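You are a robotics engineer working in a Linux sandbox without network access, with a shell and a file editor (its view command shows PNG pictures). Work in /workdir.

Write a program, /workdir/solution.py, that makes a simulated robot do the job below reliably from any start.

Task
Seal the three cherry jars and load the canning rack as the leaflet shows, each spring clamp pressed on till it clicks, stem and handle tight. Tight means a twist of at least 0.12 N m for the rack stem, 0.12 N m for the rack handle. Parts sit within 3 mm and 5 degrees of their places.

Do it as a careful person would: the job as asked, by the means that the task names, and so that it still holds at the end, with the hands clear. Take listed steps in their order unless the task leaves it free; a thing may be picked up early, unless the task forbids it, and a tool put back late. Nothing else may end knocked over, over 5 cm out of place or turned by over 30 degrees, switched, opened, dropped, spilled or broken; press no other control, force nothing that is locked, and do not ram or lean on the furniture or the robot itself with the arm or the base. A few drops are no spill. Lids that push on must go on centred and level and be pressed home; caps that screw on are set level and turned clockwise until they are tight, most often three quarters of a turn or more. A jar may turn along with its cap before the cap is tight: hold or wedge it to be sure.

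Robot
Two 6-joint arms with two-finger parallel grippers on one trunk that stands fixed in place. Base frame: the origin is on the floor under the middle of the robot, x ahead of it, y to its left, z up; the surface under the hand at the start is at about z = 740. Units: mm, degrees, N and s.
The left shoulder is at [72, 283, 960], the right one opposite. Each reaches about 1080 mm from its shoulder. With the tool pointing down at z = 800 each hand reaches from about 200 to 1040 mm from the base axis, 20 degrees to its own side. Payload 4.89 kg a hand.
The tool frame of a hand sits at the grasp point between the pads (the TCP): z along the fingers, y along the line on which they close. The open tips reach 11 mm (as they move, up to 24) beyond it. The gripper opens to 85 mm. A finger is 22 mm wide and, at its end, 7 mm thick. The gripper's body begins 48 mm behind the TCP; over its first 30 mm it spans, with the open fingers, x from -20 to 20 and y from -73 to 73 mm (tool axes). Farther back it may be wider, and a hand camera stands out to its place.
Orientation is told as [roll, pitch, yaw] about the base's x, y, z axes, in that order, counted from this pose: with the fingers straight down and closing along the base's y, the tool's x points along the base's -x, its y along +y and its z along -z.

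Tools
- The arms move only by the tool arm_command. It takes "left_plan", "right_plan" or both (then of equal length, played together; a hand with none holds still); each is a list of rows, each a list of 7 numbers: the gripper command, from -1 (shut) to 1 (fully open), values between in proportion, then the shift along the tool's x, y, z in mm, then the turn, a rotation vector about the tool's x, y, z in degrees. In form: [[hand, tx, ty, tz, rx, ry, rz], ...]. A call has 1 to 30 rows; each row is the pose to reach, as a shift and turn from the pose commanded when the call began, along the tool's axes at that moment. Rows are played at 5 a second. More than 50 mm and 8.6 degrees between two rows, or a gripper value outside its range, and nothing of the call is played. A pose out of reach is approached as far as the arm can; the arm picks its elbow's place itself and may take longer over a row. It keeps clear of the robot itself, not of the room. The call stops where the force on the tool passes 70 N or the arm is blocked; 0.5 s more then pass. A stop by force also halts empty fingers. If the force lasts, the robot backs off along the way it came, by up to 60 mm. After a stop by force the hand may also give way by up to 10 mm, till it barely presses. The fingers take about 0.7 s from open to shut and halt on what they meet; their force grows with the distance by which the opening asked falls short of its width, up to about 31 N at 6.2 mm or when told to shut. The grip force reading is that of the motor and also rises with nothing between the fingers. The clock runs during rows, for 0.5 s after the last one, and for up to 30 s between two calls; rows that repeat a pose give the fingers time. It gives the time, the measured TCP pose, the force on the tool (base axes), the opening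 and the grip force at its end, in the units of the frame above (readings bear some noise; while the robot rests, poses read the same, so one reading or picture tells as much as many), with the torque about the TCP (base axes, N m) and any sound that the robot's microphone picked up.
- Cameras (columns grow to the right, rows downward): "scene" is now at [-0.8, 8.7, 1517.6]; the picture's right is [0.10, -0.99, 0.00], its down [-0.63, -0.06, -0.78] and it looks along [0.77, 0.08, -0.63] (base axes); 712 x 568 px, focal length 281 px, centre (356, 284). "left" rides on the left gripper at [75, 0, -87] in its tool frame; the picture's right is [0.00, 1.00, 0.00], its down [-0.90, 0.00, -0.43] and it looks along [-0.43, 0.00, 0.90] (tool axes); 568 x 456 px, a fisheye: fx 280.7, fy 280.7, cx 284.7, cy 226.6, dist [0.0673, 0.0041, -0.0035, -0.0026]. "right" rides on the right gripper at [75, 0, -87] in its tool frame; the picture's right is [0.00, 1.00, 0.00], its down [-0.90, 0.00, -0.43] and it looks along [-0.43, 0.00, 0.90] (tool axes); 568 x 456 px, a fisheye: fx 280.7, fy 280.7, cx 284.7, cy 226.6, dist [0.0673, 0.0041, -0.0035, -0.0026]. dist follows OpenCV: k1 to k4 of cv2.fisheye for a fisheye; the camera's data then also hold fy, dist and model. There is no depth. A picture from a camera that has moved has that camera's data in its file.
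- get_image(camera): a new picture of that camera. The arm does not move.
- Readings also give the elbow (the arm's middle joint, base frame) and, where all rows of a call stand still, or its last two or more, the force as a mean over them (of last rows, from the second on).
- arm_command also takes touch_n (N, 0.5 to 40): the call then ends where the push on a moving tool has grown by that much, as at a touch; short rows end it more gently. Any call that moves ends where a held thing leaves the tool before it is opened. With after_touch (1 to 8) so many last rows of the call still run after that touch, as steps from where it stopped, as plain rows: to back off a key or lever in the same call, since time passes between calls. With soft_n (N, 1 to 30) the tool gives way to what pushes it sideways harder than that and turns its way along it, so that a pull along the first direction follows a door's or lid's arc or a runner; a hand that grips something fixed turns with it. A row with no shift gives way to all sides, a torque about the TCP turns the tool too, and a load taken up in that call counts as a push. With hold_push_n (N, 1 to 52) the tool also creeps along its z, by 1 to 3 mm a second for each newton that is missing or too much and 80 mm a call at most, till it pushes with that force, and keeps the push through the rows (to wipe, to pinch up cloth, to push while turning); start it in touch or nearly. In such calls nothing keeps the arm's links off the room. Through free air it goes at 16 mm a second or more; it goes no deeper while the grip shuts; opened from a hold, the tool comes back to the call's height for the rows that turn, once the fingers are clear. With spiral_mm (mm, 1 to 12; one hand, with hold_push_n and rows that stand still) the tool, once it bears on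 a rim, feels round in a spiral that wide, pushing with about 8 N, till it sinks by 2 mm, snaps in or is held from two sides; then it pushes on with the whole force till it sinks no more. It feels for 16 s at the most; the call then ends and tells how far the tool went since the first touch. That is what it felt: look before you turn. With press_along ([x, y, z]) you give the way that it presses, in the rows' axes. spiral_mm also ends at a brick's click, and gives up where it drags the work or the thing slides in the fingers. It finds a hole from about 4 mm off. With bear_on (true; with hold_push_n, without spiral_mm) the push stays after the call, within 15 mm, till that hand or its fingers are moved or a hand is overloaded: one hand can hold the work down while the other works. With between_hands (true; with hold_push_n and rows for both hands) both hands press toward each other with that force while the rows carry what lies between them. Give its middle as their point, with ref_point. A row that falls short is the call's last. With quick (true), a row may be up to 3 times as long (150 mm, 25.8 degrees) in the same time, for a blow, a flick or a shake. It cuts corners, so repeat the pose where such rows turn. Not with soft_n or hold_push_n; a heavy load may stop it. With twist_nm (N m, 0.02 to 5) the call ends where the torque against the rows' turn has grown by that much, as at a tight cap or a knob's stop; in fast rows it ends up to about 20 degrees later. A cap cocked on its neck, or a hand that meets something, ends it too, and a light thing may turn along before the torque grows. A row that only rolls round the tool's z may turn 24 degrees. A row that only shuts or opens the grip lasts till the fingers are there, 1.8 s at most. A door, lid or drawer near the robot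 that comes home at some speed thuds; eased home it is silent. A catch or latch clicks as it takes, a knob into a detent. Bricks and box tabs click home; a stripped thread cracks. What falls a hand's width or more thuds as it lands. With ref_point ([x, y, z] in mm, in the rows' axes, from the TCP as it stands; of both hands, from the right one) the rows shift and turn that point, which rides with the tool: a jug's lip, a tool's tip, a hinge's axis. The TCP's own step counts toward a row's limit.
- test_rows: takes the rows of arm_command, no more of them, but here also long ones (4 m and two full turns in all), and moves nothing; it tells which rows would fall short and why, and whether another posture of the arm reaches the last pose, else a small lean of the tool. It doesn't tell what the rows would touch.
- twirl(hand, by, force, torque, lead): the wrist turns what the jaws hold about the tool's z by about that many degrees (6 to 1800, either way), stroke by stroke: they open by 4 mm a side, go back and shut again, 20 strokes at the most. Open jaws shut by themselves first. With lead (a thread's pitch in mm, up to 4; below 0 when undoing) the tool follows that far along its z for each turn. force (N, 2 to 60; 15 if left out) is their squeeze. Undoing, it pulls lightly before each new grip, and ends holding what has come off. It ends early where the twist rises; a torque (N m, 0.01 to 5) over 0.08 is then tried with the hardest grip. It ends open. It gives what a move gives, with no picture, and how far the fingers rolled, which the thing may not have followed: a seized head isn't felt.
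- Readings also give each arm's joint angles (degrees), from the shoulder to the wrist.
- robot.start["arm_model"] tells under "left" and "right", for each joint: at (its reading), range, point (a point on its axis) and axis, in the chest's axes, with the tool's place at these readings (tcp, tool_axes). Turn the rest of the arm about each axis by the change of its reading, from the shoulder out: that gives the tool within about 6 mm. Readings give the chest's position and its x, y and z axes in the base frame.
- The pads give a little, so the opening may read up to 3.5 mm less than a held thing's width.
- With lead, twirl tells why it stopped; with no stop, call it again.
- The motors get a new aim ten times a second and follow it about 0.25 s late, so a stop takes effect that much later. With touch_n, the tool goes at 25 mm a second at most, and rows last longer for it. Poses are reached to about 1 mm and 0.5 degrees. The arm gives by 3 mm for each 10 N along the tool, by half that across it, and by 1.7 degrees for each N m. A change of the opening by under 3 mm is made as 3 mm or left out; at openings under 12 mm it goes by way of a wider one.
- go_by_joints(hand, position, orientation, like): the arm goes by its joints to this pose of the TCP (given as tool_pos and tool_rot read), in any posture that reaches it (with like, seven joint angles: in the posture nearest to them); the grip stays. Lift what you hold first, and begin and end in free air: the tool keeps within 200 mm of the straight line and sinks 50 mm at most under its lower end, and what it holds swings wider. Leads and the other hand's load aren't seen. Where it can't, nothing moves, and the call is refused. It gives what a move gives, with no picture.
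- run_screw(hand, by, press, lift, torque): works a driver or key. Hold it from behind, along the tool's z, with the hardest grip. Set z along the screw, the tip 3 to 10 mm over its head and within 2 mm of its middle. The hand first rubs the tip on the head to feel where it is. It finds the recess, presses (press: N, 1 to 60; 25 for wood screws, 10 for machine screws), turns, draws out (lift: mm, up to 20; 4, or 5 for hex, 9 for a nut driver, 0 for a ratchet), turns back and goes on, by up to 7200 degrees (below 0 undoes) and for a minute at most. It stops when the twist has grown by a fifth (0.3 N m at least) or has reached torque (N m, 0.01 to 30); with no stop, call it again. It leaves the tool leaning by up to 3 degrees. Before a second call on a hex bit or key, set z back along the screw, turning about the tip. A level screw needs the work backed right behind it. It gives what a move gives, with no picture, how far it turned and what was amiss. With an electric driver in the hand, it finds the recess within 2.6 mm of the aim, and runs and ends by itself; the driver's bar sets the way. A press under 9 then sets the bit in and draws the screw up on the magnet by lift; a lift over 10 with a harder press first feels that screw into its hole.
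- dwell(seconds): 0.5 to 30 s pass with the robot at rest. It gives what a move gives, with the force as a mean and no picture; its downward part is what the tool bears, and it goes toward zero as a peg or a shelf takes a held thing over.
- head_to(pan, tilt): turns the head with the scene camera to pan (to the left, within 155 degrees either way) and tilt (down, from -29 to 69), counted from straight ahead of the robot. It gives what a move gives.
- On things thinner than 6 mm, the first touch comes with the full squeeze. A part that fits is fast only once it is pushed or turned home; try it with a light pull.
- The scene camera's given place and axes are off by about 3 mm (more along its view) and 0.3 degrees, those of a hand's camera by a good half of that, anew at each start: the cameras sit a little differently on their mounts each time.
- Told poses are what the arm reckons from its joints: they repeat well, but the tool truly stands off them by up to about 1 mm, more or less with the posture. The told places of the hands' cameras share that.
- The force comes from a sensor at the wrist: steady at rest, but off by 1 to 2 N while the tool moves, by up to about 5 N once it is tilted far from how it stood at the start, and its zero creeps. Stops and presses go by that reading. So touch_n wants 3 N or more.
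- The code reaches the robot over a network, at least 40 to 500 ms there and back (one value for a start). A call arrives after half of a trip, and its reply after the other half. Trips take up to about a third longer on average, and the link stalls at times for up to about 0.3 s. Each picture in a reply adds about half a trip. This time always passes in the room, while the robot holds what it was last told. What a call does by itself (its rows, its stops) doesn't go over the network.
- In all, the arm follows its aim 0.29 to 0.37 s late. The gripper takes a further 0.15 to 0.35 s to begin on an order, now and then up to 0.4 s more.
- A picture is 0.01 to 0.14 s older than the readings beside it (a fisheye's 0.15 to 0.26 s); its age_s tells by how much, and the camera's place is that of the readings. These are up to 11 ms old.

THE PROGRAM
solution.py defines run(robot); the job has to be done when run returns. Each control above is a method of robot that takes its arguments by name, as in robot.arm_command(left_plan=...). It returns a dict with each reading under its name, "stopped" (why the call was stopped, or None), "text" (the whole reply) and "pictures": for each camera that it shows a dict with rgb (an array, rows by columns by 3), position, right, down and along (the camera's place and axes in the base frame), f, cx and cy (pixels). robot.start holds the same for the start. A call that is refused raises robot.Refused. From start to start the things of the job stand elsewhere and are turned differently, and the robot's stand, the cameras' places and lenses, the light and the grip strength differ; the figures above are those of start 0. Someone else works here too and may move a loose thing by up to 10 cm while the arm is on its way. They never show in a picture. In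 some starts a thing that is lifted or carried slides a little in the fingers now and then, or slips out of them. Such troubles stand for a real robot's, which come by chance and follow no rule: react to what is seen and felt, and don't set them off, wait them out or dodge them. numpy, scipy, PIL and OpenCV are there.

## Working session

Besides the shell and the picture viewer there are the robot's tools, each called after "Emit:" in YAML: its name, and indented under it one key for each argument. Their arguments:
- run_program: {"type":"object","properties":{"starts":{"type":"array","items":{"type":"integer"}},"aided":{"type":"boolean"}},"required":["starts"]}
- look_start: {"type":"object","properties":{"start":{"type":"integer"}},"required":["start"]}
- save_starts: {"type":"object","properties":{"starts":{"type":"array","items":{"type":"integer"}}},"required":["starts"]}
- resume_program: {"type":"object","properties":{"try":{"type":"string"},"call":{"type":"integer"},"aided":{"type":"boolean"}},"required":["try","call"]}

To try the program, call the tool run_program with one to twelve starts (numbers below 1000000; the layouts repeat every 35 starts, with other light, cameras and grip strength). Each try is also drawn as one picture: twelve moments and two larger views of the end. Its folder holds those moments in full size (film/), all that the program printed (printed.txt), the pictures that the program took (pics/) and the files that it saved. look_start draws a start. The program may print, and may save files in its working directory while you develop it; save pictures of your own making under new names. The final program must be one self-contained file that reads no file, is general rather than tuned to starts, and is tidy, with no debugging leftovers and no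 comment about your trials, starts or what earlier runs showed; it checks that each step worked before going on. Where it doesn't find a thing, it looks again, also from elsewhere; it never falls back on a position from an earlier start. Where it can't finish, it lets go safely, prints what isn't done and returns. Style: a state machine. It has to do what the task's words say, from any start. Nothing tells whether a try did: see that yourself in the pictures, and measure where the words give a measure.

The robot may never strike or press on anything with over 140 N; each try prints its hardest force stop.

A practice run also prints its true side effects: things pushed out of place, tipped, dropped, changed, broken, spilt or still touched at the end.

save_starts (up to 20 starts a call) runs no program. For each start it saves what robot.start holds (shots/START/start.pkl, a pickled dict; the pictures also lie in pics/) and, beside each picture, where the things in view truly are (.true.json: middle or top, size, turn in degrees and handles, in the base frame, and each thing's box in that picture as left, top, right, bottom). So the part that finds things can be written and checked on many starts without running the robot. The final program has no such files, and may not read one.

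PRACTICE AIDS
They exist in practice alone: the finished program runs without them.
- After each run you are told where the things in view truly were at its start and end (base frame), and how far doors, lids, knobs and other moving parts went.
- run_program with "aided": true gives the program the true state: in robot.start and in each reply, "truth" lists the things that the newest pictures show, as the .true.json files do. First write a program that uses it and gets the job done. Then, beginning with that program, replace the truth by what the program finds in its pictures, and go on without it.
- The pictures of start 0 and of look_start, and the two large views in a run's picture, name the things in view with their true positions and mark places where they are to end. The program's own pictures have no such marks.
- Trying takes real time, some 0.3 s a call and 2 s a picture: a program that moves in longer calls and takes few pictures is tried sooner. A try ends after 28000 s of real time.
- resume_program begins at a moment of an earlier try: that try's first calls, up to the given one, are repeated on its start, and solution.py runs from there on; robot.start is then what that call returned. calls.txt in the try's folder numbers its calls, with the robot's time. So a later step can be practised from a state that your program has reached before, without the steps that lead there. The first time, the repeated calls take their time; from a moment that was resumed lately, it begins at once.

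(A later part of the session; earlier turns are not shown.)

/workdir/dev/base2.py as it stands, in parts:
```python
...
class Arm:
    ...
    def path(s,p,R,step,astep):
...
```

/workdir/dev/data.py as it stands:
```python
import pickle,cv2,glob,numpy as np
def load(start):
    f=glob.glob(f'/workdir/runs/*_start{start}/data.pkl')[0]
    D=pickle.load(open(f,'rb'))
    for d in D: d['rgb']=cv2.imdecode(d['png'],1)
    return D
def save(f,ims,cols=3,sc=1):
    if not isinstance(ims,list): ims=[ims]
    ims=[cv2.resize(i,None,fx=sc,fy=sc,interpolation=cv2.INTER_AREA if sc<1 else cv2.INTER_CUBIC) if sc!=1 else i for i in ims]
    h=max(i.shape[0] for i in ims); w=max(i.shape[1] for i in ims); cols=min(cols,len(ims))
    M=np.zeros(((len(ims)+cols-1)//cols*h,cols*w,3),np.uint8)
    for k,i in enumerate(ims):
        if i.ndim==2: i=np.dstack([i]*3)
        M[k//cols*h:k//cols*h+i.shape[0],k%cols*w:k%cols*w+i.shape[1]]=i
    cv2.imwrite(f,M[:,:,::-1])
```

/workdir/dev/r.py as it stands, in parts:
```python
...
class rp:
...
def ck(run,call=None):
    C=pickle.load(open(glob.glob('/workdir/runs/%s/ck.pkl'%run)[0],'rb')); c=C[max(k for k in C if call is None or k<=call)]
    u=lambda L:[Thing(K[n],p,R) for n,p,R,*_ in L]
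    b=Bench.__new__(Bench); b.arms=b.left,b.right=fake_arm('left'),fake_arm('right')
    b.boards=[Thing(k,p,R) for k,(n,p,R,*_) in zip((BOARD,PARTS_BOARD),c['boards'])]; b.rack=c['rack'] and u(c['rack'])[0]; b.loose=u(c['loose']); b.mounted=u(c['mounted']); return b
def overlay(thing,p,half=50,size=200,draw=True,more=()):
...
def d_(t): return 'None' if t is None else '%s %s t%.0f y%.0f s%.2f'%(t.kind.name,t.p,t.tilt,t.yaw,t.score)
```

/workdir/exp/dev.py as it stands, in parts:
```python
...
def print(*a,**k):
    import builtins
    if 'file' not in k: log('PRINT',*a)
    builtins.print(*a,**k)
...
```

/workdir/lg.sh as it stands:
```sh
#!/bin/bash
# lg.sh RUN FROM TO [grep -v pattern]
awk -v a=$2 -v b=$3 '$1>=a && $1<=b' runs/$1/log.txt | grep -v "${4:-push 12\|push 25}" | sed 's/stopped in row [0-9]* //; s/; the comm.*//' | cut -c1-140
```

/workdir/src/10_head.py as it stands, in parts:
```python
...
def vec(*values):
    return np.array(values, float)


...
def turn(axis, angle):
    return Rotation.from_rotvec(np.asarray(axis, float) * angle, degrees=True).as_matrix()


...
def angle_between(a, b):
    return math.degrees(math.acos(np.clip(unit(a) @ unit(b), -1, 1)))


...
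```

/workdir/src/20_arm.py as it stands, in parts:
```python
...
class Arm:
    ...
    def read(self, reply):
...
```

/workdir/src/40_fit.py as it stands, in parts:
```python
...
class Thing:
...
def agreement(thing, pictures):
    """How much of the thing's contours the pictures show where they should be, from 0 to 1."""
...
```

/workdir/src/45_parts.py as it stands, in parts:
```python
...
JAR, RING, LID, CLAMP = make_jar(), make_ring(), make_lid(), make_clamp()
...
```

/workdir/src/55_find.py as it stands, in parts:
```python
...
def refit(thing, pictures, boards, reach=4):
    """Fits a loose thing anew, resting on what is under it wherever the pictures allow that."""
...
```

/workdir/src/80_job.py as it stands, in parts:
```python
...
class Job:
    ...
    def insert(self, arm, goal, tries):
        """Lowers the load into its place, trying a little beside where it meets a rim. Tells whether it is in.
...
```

```bash
cd /workdir && grep -n "== CLAMP" runs/026_start81/log.txt | head -1; ./lg.sh 026_start81 480 670 'push \|probe\|stock\|==' | tail -32; echo; ./lg.sh 026_start77 330 900 'push \|probe\|stock\|==\|lid\|touch' | head -70
```

```text
150: 515 == CLAMP t 996
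 484  confirm #88 lid seated 0.71 [-0.3 -0.4  0.5] free 0.71 [-0.2 -0.3  0.7] t1 dyaw 1 rack [652.9 115.6] 122
 488  seen #89 lid [974.6 316.6 748. ] t0 y-0 s0.75
 491  seen #90 lid [974.6 316.6 748. ] t0 y-1 s0.72
 491 GRASP lid hold 0 lean 6 cost 11 roll 136
 496  grasped op 55.9 err [-0.1  0.2 29.4]
 502 INSERT #92 lid [707.9 117.  815. ] t0 y2 s0.00 jar [-1.2 -0.4]
 509   touch [708.1 116.9 815.2] short 5.2
 509  release lid [708.1 116.9 815.2] t0 y2 s0.00 lean 6 F [-0.1 -0.5  0.4]
 515  confirm #94 lid seated 0.72 [-0.4 -0.3  0.3] free 0.72 [-0.2 -0.2  0.9] t3 dyaw 0 rack [653.  115.7] 122
 519  seen #95 clamp [ 744.4 -153.8  755. ] t90 y170 s0.51
 522  seen #96 NOT clamp [ 744.4 -153.8  755. ] t90 y170 s0.51
 522 PRINT While setting the clamps on: the clamp is no longer where it was.
 546  seen #107 clamp [ 954.5 -309.9  755. ] t90 y179 s0.32
 549  seen #108 NOT clamp [ 954.5 -309.9  755. ] t90 y179 s0.32
 549 PRINT While setting the clamps on: the clamp is no longer where it was.
 573  seen #119 clamp [ 744.6 -153.7  755. ] t90 y171 s0.54
 576  seen #120 NOT clamp [ 744.6 -153.7  755. ] t90 y171 s0.54
 576 PRINT While setting the clamps on: the clamp is no longer where it was.
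 600  seen #131 clamp [ 744.6 -153.6  755. ] t90 y171 s0.55
 603  seen #132 NOT clamp [ 744.6 -153.6  755. ] t90 y171 s0.55
 603 PRINT While setting the clamps on: the clamp is no longer where it was.
 627  seen #143 clamp [ 744.4 -154.   755. ] t90 y170 s0.51
 630  seen #144 NOT clamp [ 744.4 -154.   755. ] t90 y170 s0.51
 630 PRINT While setting the clamps on: the clamp is no longer where it was.
 654  seen #155 clamp [ 999.1 -205.4  756.5] t86 y146 s0.43
 657  seen #156 clamp [1000.4 -205.5  757.7] t90 y145 s0.39
 657 GRASP clamp hold 1 lean 28 cost 31 roll -53
 661 PRINT While setting the clamps on: the fingers did not close on the clamp.
 663 PRINT Not done: setting the clamps on, pressing the clamps home, putting the wheel on, setting the handle on, screwing the handle tight
 665 END t 1317 pics 157 cpu 160

 335  confirm #76 ring seated 0.65 [ 0.4  0.6 -0.9] free 0.68 [ 0.4  0.7 -1.4] t2 dyaw -1 rack [596.3  66.1] -127
 339  seen #77 ring [725.3 355.6 756. ] t0 y180 s0.58
 342  seen #78 ring [725.3 355.5 756. ] t0 y-180 s0.63
 342 GRASP ring hold 0 lean 0 cost 20 roll 6
 345 PRINT While laying the rings on: the fingers met something beside the ring.
 369  seen #89 ring [925.5 355.5 756. ] t0 y180 s0.60
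 372  seen #90 ring [925.3 355.4 756. ] t0 y180 s0.61
 372 GRASP ring hold 0 lean 12 cost 18 roll 5
 383  grasped op 9.2 err [-0.6 -0.  29.7]
 387   STOP (left hand): the held thing left the tool
 387 PRINT While laying the rings on: the ring slipped out of the fingers.
 412  seen #102 ring [714.8  63.1 740. ] t0 y6 s0.62
 415  seen #103 ring [714.8  63.1 740. ] t0 y6 s0.63
 415 GRASP ring hold 0 lean 0 cost 16 roll -23
 420  grasped op 9.9 err [-0.1  0.1 28.5]
 428 INSERT #105 ring [649.6  60.5 813. ] t0 y-7 s0.00 jar [-0.1 -0.1]
 441  release ring [649.5  59.7 812.2] t0 y-6 s0.00 lean 1 F [-0.5 -0.1  0.7]
 447  confirm #107 ring seated 0.72 [ 0.  -0.3 -1. ] free 0.72 [ 0.1 -0.3 -1.3] t0 dyaw 1 rack [596.1  66.7] -127
 451  seen #108 ring [725.7 355.6 756. ] t0 y180 s0.55
 454  seen #109 ring [725.5 355.6 756. ] t0 y180 s0.58
 454 GRASP ring hold 0 lean 0 cost 20 roll 7
 459  grasped op 9.9 err [ 0.1 -0.5 29.9]
 466 INSERT #111 ring [575.  117.2 813. ] t0 y113 s0.00 jar [-1.1 -0.1]
 479  release ring [575.6 117.6 813.2] t0 y114 s0.00 lean 1 F [-0.7 -0.7  1.7]
 485  confirm #113 ring seated 0.70 [ 1.1  0.9 -1.1] free 0.74 [ 1.1  0.9 -1.6] t2 dyaw -0 rack [595.3  66.3] -127
 499  grasped op 55.2 err [ 0.   0.1 29.8]
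 528  grasped op 55.7 err [-0.   0.4 29.2]
 564  grasped op 55.2 err [-0.  -0.5 29.9]
 583  grasped op 55.7 err [ 0.5 -0.3 29.5]
 614  seen #134 clamp [691.5 -76.4 755. ] t90 y18 s0.47
 617  seen #135 NOT clamp [691.5 -76.4 755. ] t90 y18 s0.47
 617 PRINT While setting the clamps on: the clamp is no longer where it was.
 642  seen #146 clamp [871.5 -89.1 755. ] t90 y37 s0.37
 645  seen #147 clamp [871.8 -89.2 755. ] t90 y37 s0.39
 645 GRASP clamp hold 2 lean 0 cost 16 roll -25
 654  grasped op 6.4 err [ 0.2 -0.9 29.5]
 659  release clamp [ 539.5 -205.3  746.9] t90 y40 s0.00 lean 1 F [-0.6 -0.1  1.5]
 665  seen #148 clamp [ 541.  -205.1  747. ] t90 y36 s0.52
 668  seen #149 clamp [ 541.2 -204.8  747. ] t90 y36 s0.51
 668 GRASP clamp hold 1 lean 55 cost 39 roll 29
 679  grasped op 61.2 err [-0.6  0.2 30.1]
 684  release clamp [ 553.4 -221.6  740.8] t0 y70 s0.00 lean 35 F [-0.6  0.8  2.7]
 690  seen #150 clamp [ 552.9 -221.6  740. ] t0 y69 s0.64
 693  seen #151 clamp [ 552.8 -222.1  740. ] t0 y70 s0.67
 693 GRASP clamp hold 0 lean 0 cost 8 roll -62
 698  grasped op 14.0 err [-0.7  0.4 30. ]
 704 INSERT #153 clamp [562.5  21.9 804. ] t0 y144 s0.00 jar [ 0.2 -0.4]
 710  release clamp [562.1  21.9 803.2] t0 y144 s0.00 lean 0 F [-0.7 -0.9  1.3]
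 716  confirm #155 clamp seated 0.65 [-1.1 -1.   0.3] free 0.66 [-0.9 -1.3  0.9] t2 dyaw 0 rack [595.   65.6] -127
 721   HEARD : snap
 727  seen #156 clamp [692.1 -77.9 754.7] t76 y19 s0.58
 730  seen #157 clamp [692.  -77.4 755.7] t77 y19 s0.62
 730 GRASP clamp hold 1 lean 28 cost 29 roll 76
 735  grasped op 61.6 err [ 0.4 -0.1 30.1]
 740  release clamp [ 552.4 -221.2  743.2] t0 y31 s0.00 lean 49 F [-1.   1.7  1.7]
 746  seen #158 clamp [ 552.5 -221.9  740. ] t0 y30 s0.62
 749  seen #159 clamp [ 552.3 -222.   740. ] t0 y30 s0.66
 749 GRASP clamp hold 0 lean 0 cost 8 roll -23
 754  grasped op 14.0 err [-0.1  0.4 29.4]
 760 INSERT #161 clamp [649.1  58.9 804. ] t0 y-37 s0.00 jar [-0.2  0.7]
 773  release clamp [649.2  59.1 802.9] t0 y-36 s0.00 lean 0 F [-0.8 -0.1  1.7]
 779  confirm #163 clamp seated 0.68 [ 0.  -0.5 -0.2] free 0.69 [ 0.3 -0.7  0.4] t2 dyaw 0 rack [594.5  65.5] -126
 786   HEARD : snap
 791  seen #164 clamp [ 848.6 -191.3  755. ] t90 y79 s0.43
 794  seen #165 NOT clamp [ 848.6 -191.3  755. ] t90 y79 s0.43
 794 PRINT While setting the clamps on: the clamp is no longer where it was.
 818  seen #176 clamp [ 848.1 -191.4  755. ] t90 y78 s0.45
 821  seen #177 NOT clamp [ 848.1 -191.4  755. ] t90 y78 s0.45
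 821 PRINT While setting the clamps on: the clamp is no longer where it was.
 845  seen #188 clamp [ 848.1 -191.6  755. ] t90 y78 s0.45
```

```bash
cd /workdir && cat > /tmp/a.py <<'E'
import sys; sys.path.insert(0,'/workdir/dev')
exec(open('/workdir/dev/r.py').read())
ims=[]
for run,n,p,yaw in (('026_start81',95,(744.4,-153.8,755),170),('026_start81',107,(954.5,-309.9,755),179),('026_start81',155,(1000,-205,756),146),('026_start77',134,(691.5,-76.4,755),18),('026_start77',164,(848.6,-191.3,755),79)):
    D=rp(run); P,Q=D[n],D[n+1]; b=ck(run,P.call)
    t=Thing(CLAMP,vec(*p),turn(Z,yaw)@turn(X,90))
    t=refit(t,[P],b.boards); t2=refit(t,[P,Q],b.boards)
    print(d_(t),agreement(t,[Q]),d_(t2),agreement(t2,[Q]),Q.tool_p,angle_between(Q.tool_R[:,2],-Z),Q.opening)
    ims+=[overlay(t2,P,60,280,False),overlay(t2,P,60,280),overlay(t2,Q,60,280,False),overlay(t2,Q,60,280)]
save('/workdir/v/a.png',ims,4)
E
python3 /tmp/a.py
```

```text
Traceback (most recent call last):
  File "/tmp/a.py", line 8, in <module>
    print(d_(t),agreement(t,[Q]),d_(t2),agreement(t2,[Q]),Q.tool_p,angle_between(Q.tool_R[:,2],-Z),Q.opening)
                                                                                                   ^^^^^^^^^
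AttributeError: 'Picture' object has no attribute 'opening'
```

View /workdir/v/a.png

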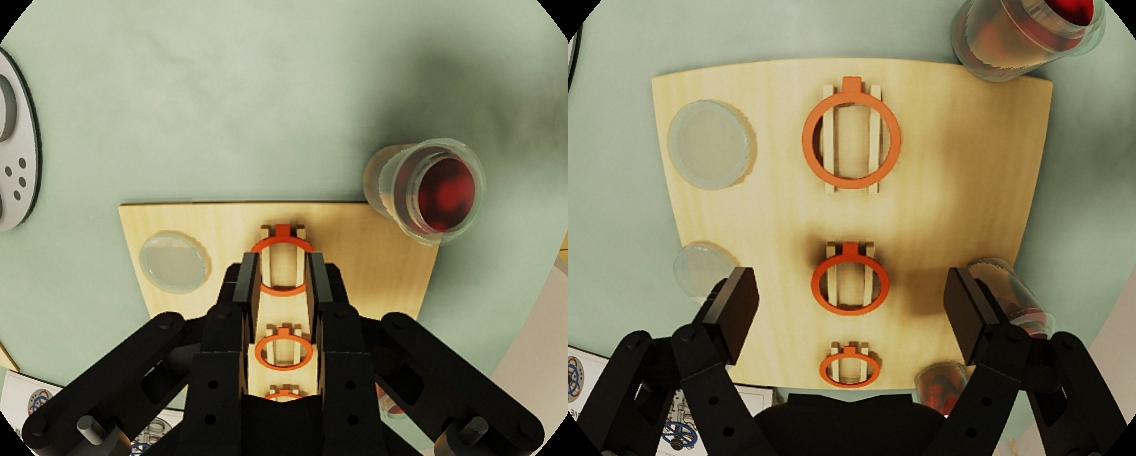

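```bash
cd /workdir && sed -i 's/Q.opening/Q.arm.opening/' /tmp/a.py && python3 /tmp/a.py
```

```text
clamp [ 744.3 -153.8  755. ] t90 y170 s0.52 0.20756982380766495 clamp [ 744.6 -153.8  755. ] t90 y171 s0.33 0.21116469415877342 [ 749.7 -124.   842.1] 34.90012509347727 69.1
clamp [ 954.6 -309.8  755. ] t90 y179 s0.32 0.24401091016316792 clamp [ 955.  -309.6  755. ] t90 y180 s0.30 0.2584022865917239 [ 926.3 -295.8  839.1] 0.22360673629590577 12.7
clamp [1001.6 -205.5  755. ] t90 y146 s0.42 0.23630169509299717 clamp [1000.5 -205.3  757.6] t90 y145 s0.39 0.3314749074577162 [1002.6 -195.9  839.3] 20.200237182216828 69.1
clamp [691.4 -76.4 755. ] t90 y18 s0.47 0.21378570809192232 clamp [692.2 -76.7 755. ] t90 y17 s0.33 0.257814328454232 [ 700.7 -103.2  839.9] 34.900125093477286 69.2
clamp [ 848.6 -191.3  755. ] t90 y79 s0.43 0.2551732894499876 clamp [ 848.4 -191.5  755. ] t90 y79 s0.36 0.275237447725092 [ 863.6 -194.4  833. ] 0.3162276422876372 69.2
```

View /workdir/v/a.png

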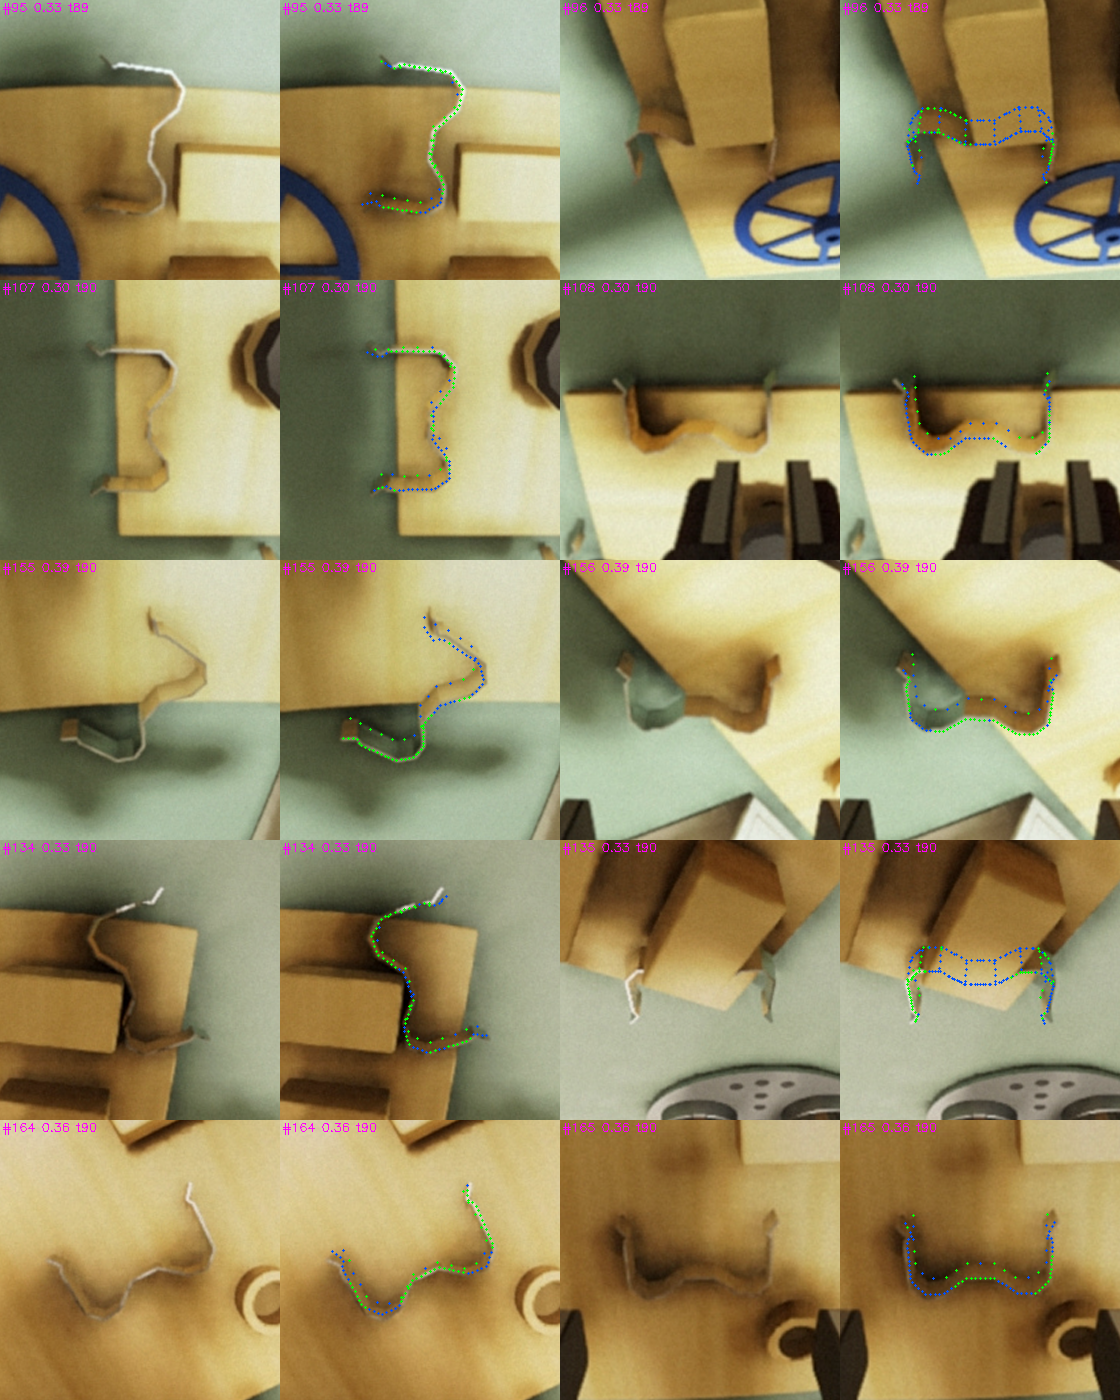

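```bash
cd /workdir && grep -n "PRINT" runs/026_start79/log.txt | head -5; ./lg.sh 026_start79 190 420 'push \|stock\|touch' | grep -B32 -A8 "does not go" | cut -c1-120; echo; ./lg.sh 026_start79 1000 1300 'push \|touch' | grep -B12 -A3 "slipped"
```

```text
7:  55 PRINT While setting the rack within reach: the rack slipped out of the fingers.
69: 271 PRINT While seating the jars: the jar does not go into its place.
71: 275 PRINT While seating the jars: the jar does not meet the table where it should.
212: 756 PRINT While setting the clamps on: the clamp slipped out of the fingers.
221: 917 PRINT While setting the clamps on: no clamp is to be found.
 195   STOP (right hand): the torque grew by the amount asked
 207  release [598.  -29.6 826.5] lean 0 F [-7.4 -4.8 29.8]
 210 == JARS t 426
 214  seen #53 jar [712.4 343.3 748. ] t0 y9 s0.51
 217  seen #54 jar [712.1 343.3 748. ] t0 y11 s0.48
 217 GRASP jar hold 0 lean 0 cost 8 roll 5
 223  grasped op 55.2 err [-0.4 -0.  30. ]
 230 INSERT #56 jar [570.8 -77.3 747. ] t0 y30 s0.00 jar 
 233   probe gap 3.39 off [-0.2 -0.1]
 233  release jar [570.9 -77.5 750.4] t0 y30 s0.00 lean 0 F [-0.2 -0.3 -1.9]
 240  confirm #58 jar seated 0.53 [ 0.3 -0.1 -1. ] free 0.49 [-1.4 -0.3 -0.4] t5 dyaw 1 rack [597.3 -30.8] -120
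 240 == JARS t 476
 244  seen #59 jar [810.3 370.9 748. ] t0 y-4 s0.49
 247  seen #60 jar [809.7 370.9 748. ] t0 y-9 s0.45
 247 GRASP jar hold 0 lean 0 cost 8 roll -8
 253  grasped op 55.2 err [-0.1  0.3 30.3]
 259 INSERT #62 jar [651.7 -30.6 747. ] t0 y-15 s0.00 jar 
 261  insert FAILED
 268 INSERT #64 jar [651.6 -30.4 747. ] t0 y-15 s0.00 jar 
 270  insert FAILED
 271 PRINT While seating the jars: the jar does not go into its place.
 275 PRINT While seating the jars: the jar does not meet the table where it should.
 278 == JARS t 539
 301  seen #75 jar [916.8 392.4 746.2] t15 y4 s0.42
 304  seen #76 jar [917.1 392.1 746.1] t15 y6 s0.43
 304 GRASP jar hold 0 lean 12 cost 14 roll -77
 309  grasped op 55.6 err [ 0.  -0.4 29.6]
 314  release jar [531.4 376.7 740.5] t0 y-2 s0.00 lean 3 F [ 0.  -0.5 -1.5]
 320  seen #77 jar [568.6 257.4 740. ] t0 y-4 s0.44
```

```bash
cd /workdir && ./lg.sh 026_start70 0 2000 'push \|stock\|touch\|probe' | grep -B7 -A5 "PRINT" | cut -c1-130; echo ======; ./lg.sh 026_start78 0 2000 'push \|stock\|probe' | grep -B5 "PRINT.*clamp" | cut -c1-130
```

```text
 379  seen #73 ring [975.2 304.7 756. ] t0 y-180 s0.59
 382  seen #74 ring [975.  304.7 756. ] t0 y180 s0.60
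 382 GRASP ring hold 0 lean 0 cost 12 roll 1
 388  grasped op 10.1 err [ 0.1  0.1 30.3]
 396 INSERT #76 ring [707.2  14.6 813. ] t0 y5 s0.00 jar [-1.2 -1.8]
 399  release ring [707.8  14.4 811.7] t0 y5 s0.00 lean 1 F [ 0.6 -0.1  1.2]
 405  confirm #78 ring seated 0.58 [-0.1  0.2  1.7] free 0.67 [0.4 0.  2.4] t8 dyaw 0 rack [651.7  10.4] 125
 405 PRINT While laying the rings on: the ring does not sit right.
 406 == RINGS t 678
 431  seen #89 ring [708.1  15.2 814.9] t7 y5 s0.63
 434  seen #90 ring [708.   15.2 814.6] t6 y4 s0.65
 434 GRASP ring hold 0 lean 0 cost 14 roll -25
 449  grasped op 10.1 err [-0.6 -0.9 29.9]
--
 764  confirm #136 clamp seated 0.79 [ 0.5 -0.5 -0.1] free 0.78 [ 0.9 -0.3  0.2] t2 dyaw -0 rack [652.5   9.1] 125
 764 == CLICK t 1184
 770   HEARD : snap
 771 == WHEEL t 1196
 775  seen #137 wheel [ 792.8 -339.5  748. ] t0 y32 s0.67
 778  seen #138 wheel [ 792.8 -339.4  748. ] t0 y32 s0.70
 778 GRASP wheel hold 0 lean 0 cost 8 roll -34
 783 PRINT While putting the wheel on: the fingers did not close on the wheel.
 784 == WHEEL t 1220
 812  seen #149 wheel [ 846.4 -310.   748. ] t0 y32 s0.68
 815  seen #150 wheel [ 846.4 -310.   748. ] t0 y32 s0.69
 815 GRASP wheel hold 0 lean 0 cost 8 roll -2
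 820  grasped op 24.0 err [ 0.5 -0.1 29.7]
======
 569 == CLAMP t 968
 573  seen #131 clamp [ 703.6 -140.1  755. ] t90 y147 s0.49
 576  seen #132 clamp [ 702.4 -140.1  755. ] t90 y145 s0.46
 576 GRASP clamp hold 8 lean 0 cost 40 roll 61
 582  grasped op 36.8 err [-0.8  0.  28.7]
 582 PRINT While setting the clamps on: there is no room to put the clamp down.
 583 PRINT While setting the clamps on: there is no room to put the clamp down.
 584   touch [ 702.6 -139.9  754.9] short 12.9
 586 == CLAMP t 1005
 610  seen #143 clamp [ 842.1 -233.4  755. ] t90 y93 s0.49
 613  seen #144 NOT clamp [ 842.1 -233.4  755. ] t90 y93 s0.49
 613 PRINT While setting the clamps on: the clamp is no longer where it was.
--
 764 == CLAMP t 1306
 768  seen #173 clamp [ 786.3 -275.9  755. ] t90 y90 s0.48
 771  seen #174 clamp [ 786.2 -276.   755. ] t90 y90 s0.43
 771 GRASP clamp hold 1 lean 0 cost 12 roll 1
 774   touch [ 801.7 -276.1  777. ] short 8.1
 774 PRINT While setting the clamps on: the fingers met something beside the clamp.
```

```bash
cd /workdir && ./lg.sh 026_start79 253 280 'push ' | cut -c1-120; ./lg.sh 026_start79 735 760 'push ' | cut -c1-120; ./lg.sh 026_start78 774 830 'push ' | cut -c1-120; cat > /tmp/a.py <<'E'
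import sys; sys.path.insert(0,'/workdir/dev')
exec(open('/workdir/dev/r.py').read())
ims=[]
D=rp('026_start79')
for n in (56,62,64):
    P=D[n]; print(n,P.tool_p,d_(P.held),[(t['centre'],t['tilt']) for t in P.truth if 'jar' in t['name']]); ims.append(P.rgb)
D=rp('026_start78'); P=D[174]; print([(t['centre'],t['yaw'],t['tilt']) for t in P.truth if 'clamp' in t['name']],[(t['centre'],t['yaw'],t['tilt']) for t in D[176].truth if 'clamp' in t['name']]); ims.append(P.rgb)
save('/workdir/v/a.png',ims,2)
E
python3 /tmp/a.py
```

```text
 253  grasped op 55.2 err [-0.1  0.3 30.3]
 259 INSERT #62 jar [651.7 -30.6 747. ] t0 y-15 s0.00 jar 
 261   touch [652.1 -31.4 773.1] short 3.6
 261  insert FAILED
 268 INSERT #64 jar [651.6 -30.4 747. ] t0 y-15 s0.00 jar 
 270   touch [651.8 -30.1 773. ] short 3.5
 270  insert FAILED
 271 PRINT While seating the jars: the jar does not go into its place.
 275   touch [567.4 256.  765. ] short 13.0
 275 PRINT While seating the jars: the jar does not meet the table where it should.
 276   touch [567.2 256.  765.1] short 30.0
 278 == JARS t 539
 737   touch [ 562.6 -315.8  741.7] short 10.1
 737  release clamp [ 562.6 -315.8  741.7] t0 y150 s0.00 lean 45 F [0.7 1.6 2.2]
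 743  seen #143 clamp [ 564.  -315.4  740. ] t0 y150 s0.65
 746  seen #144 clamp [ 563.8 -315.6  740. ] t0 y150 s0.64
 746 GRASP clamp hold 0 lean 0 cost 8 roll 27
 752  grasped op 14.0 err [-0.6 -0.4 29.6]
 756   STOP (right hand): the held thing left the tool
 756 PRINT While setting the clamps on: the clamp slipped out of the fingers.
 757 == CLAMP t 1349
 774   touch [ 801.7 -276.1  777. ] short 8.1
 774 PRINT While setting the clamps on: the fingers met something beside the clamp.
 775 == CLAMP t 1325
 796 stock wh74 ha58 cl45
 798  seen #185 clamp [ 786.  -275.7  755. ] t90 y89 s0.45
 801  seen #186 clamp [ 786.1 -277.7  755. ] t90 y94 s0.40
 801 GRASP clamp hold 1 lean 0 cost 12 roll -3
 806  grasped op 61.2 err [-0.2  0.1 30.4]
 811   touch [ 547.1 -232.8  747. ] short 8.2
 811  release clamp [ 547.1 -232.8  747. ] t90 y89 s0.00 lean 0 F [ 0.1 -0.8 -0.9]
 817  seen #187 clamp [ 544.1 -231.7  747. ] t90 y90 s0.49
 820  seen #188 clamp [ 543.8 -231.5  747. ] t90 y89 s0.50
 820 GRASP clamp hold 1 lean 45 cost 34 roll 3
 827  grasped op 61.2 err [-0.4 -0.2 30.1]
56 [571.1 -77.5 842. ] jar [571.2 -77.3 776.8] t0 y30 s0.00 [([571.0, -77.0, 810.0], 0), ([810.0, 372.0, 785.0], 0), ([918.0, 402.0, 781.0], 14), ([825.0, 255.0, 748.0], 0)]
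62 [651.7 -30.8 842.3] jar [651.5 -30.6 776.7] t0 y-15 s0.00 [([571.0, -77.0, 784.0], 0), ([654.0, -29.0, 788.0], 1), ([918.0, 402.0, 781.0], 14)]
64 [651.4 -30.9 842.1] jar [651.7 -30.9 776.5] t0 y-15 s0.00 [([571.0, -77.0, 784.0], 0), ([653.0, -29.0, 788.0], 1), ([918.0, 402.0, 781.0], 14)]
[([658.0, 61.0, 820.0], 149.0, 0), ([575.0, 15.0, 820.0], -31.0, 0), ([805.0, -278.0, 755.0], 92.0, 90)] [([658.0, 61.0, 820.0], 149.0, 0), ([575.0, 15.0, 820.0], -31.0, 0), ([805.0, -278.0, 755.0], 92.0, 90)]
```

View /workdir/v/a.png

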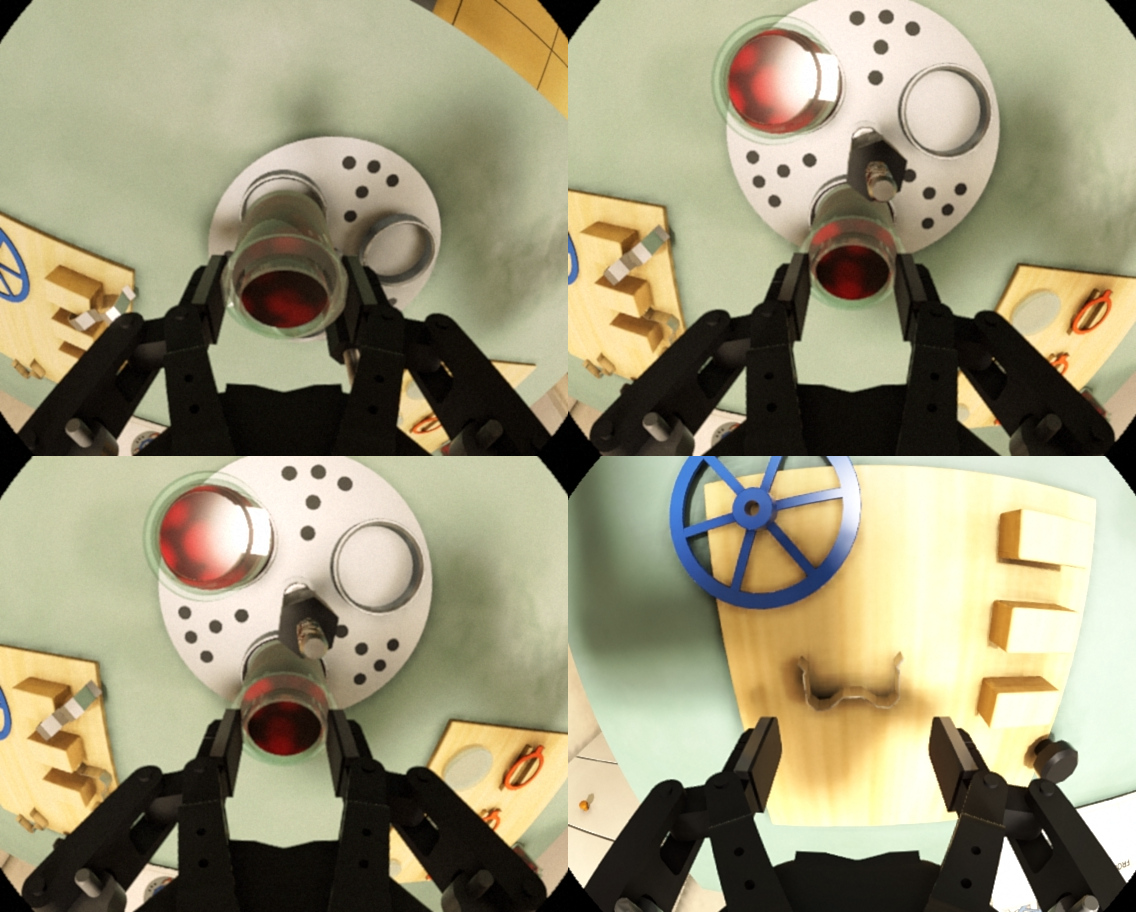

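```bash
cd /workdir && for r in runs/02[346]_start*; do [ -f $r/log.txt ] || continue; grep -n "PRINT.*slipped" $r/log.txt | while IFS=: read n rest; do c=$(echo $rest | awk '{print $1}'); g=$(head -n $n $r/log.txt | grep "GRASP" | tail -1); gc=$(echo $g | awk '{print $1}'); echo "$r $g -> slip at $c"; awk -v a=$gc -v b=$c '$1>a && $1<=b {printf "%s:%s%s ",$1,$2,substr($4,1,1)}' $r/calls.txt; echo; tail -n +$n $r/log.txt | grep -m1 "seen"; done; done 2>&1 | cut -c1-220
```

```text
runs/024_start16  291 GRASP wheel hold 0 lean 0 cost 8 roll -10 -> slip at 301
292:516.7a 293:519.6a 294:520.5a 295:522.6a 296:524.3a 297:526.0a 298:527.5a 299:530.6a 300:530.6g 301:532.1a 
runs/024_start25  195 GRASP ring hold 0 lean 12 cost 26 roll 7 -> slip at 206
196:436.6a 197:439.9a 198:442.1a 199:444.4a 200:446.4a 201:448.0a 202:449.5a 203:451.4a 204:451.8g 205:453.7a 206:458.7a 
 233  seen #54 ring [661.4 302.7 746.3] t10 y179 s0.66
runs/026_start72  107 GRASP stem hold 0 lean 0 cost 8 roll -118 -> slip at 114
108:182.8a 109:185.9a 110:187.8a 111:189.5a 112:191.2a 113:192.5a 114:194.1a 
 138  seen #47 stem [ 939.3 -196.8  739.2] t85 y175 s0.73
runs/026_start73   50 GRASP rack hold 0 lean 0 cost 8 roll 31 -> slip at 56
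51:91.8a 52:94.8a 53:97.0a 54:98.8a 55:100.6a 56:102.0a 
 130  seen #47 stem [ 925.4 -260.3  748. ] t0 y-2 s0.51
runs/026_start73  775 GRASP clamp hold 0 lean 0 cost 8 roll -56 -> slip at 786
776:1257.7a 777:1260.7a 778:1261.7a 779:1262.7a 780:1263.7a 781:1264.7a 782:1266.6a 783:1268.4a 784:1270.2a 785:1271.8a 786:1274.2a 
 811  seen #150 clamp [727.1 -12.9 747. ] t90 y-155 s0.45
runs/026_start75  497 GRASP lid hold 0 lean 0 cost 8 roll 105 -> slip at 510
498:899.7a 499:902.8a 500:903.9a 501:905.0a 502:906.1a 503:907.2a 504:908.2a 505:909.3a 506:910.4a 507:912.5a 508:915.1a 509:917.0a 510:918.6a 
 535  seen #109 lid [975.4 317.  748. ] t0 y-2 s0.65
runs/026_start77  372 GRASP ring hold 0 lean 12 cost 18 roll 5 -> slip at 387
373:701.0a 374:704.0a 375:705.0a 376:706.1a 377:707.1a 378:708.1a 379:709.1a 380:710.2a 381:712.2a 382:714.0a 383:715.9a 384:717.3a 385:720.3a 386:720.5g 387:722.1a 
 412  seen #102 ring [714.8  63.1 740. ] t0 y6 s0.62
runs/026_start78  301 GRASP ring hold 0 lean 12 cost 18 roll 7 -> slip at 308
302:550.8a 303:553.8a 304:555.8a 305:557.3a 306:559.1a 307:560.5a 308:562.8a 
 333  seen #81 ring [825.4 354.9 756. ] t0 y180 s0.56
runs/026_start79   50 GRASP rack hold 0 lean 0 cost 8 roll 32 -> slip at 55
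51:100.4a 52:103.5a 53:105.6a 54:107.4a 55:109.4a 
 128  seen #47 stem [ 918.3 -243.   748. ] t0 y-1 s0.54
runs/026_start79  746 GRASP clamp hold 0 lean 0 cost 8 roll 27 -> slip at 756
747:1330.5a 748:1333.6a 749:1334.7a 750:1336.7a 751:1338.4a 752:1340.2a 753:1342.0a 754:1344.7a 755:1345.0g 756:1346.9a 
runs/026_start80  783 GRASP wheel hold 0 lean 0 cost 8 roll 21 -> slip at 789
784:1369.8a 785:1372.8a 786:1374.9a 787:1376.7a 788:1378.6a 789:1380.0a 
 818  seen #149 wheel [ 733.9 -390.1  748. ] t0 y37 s0.65
```

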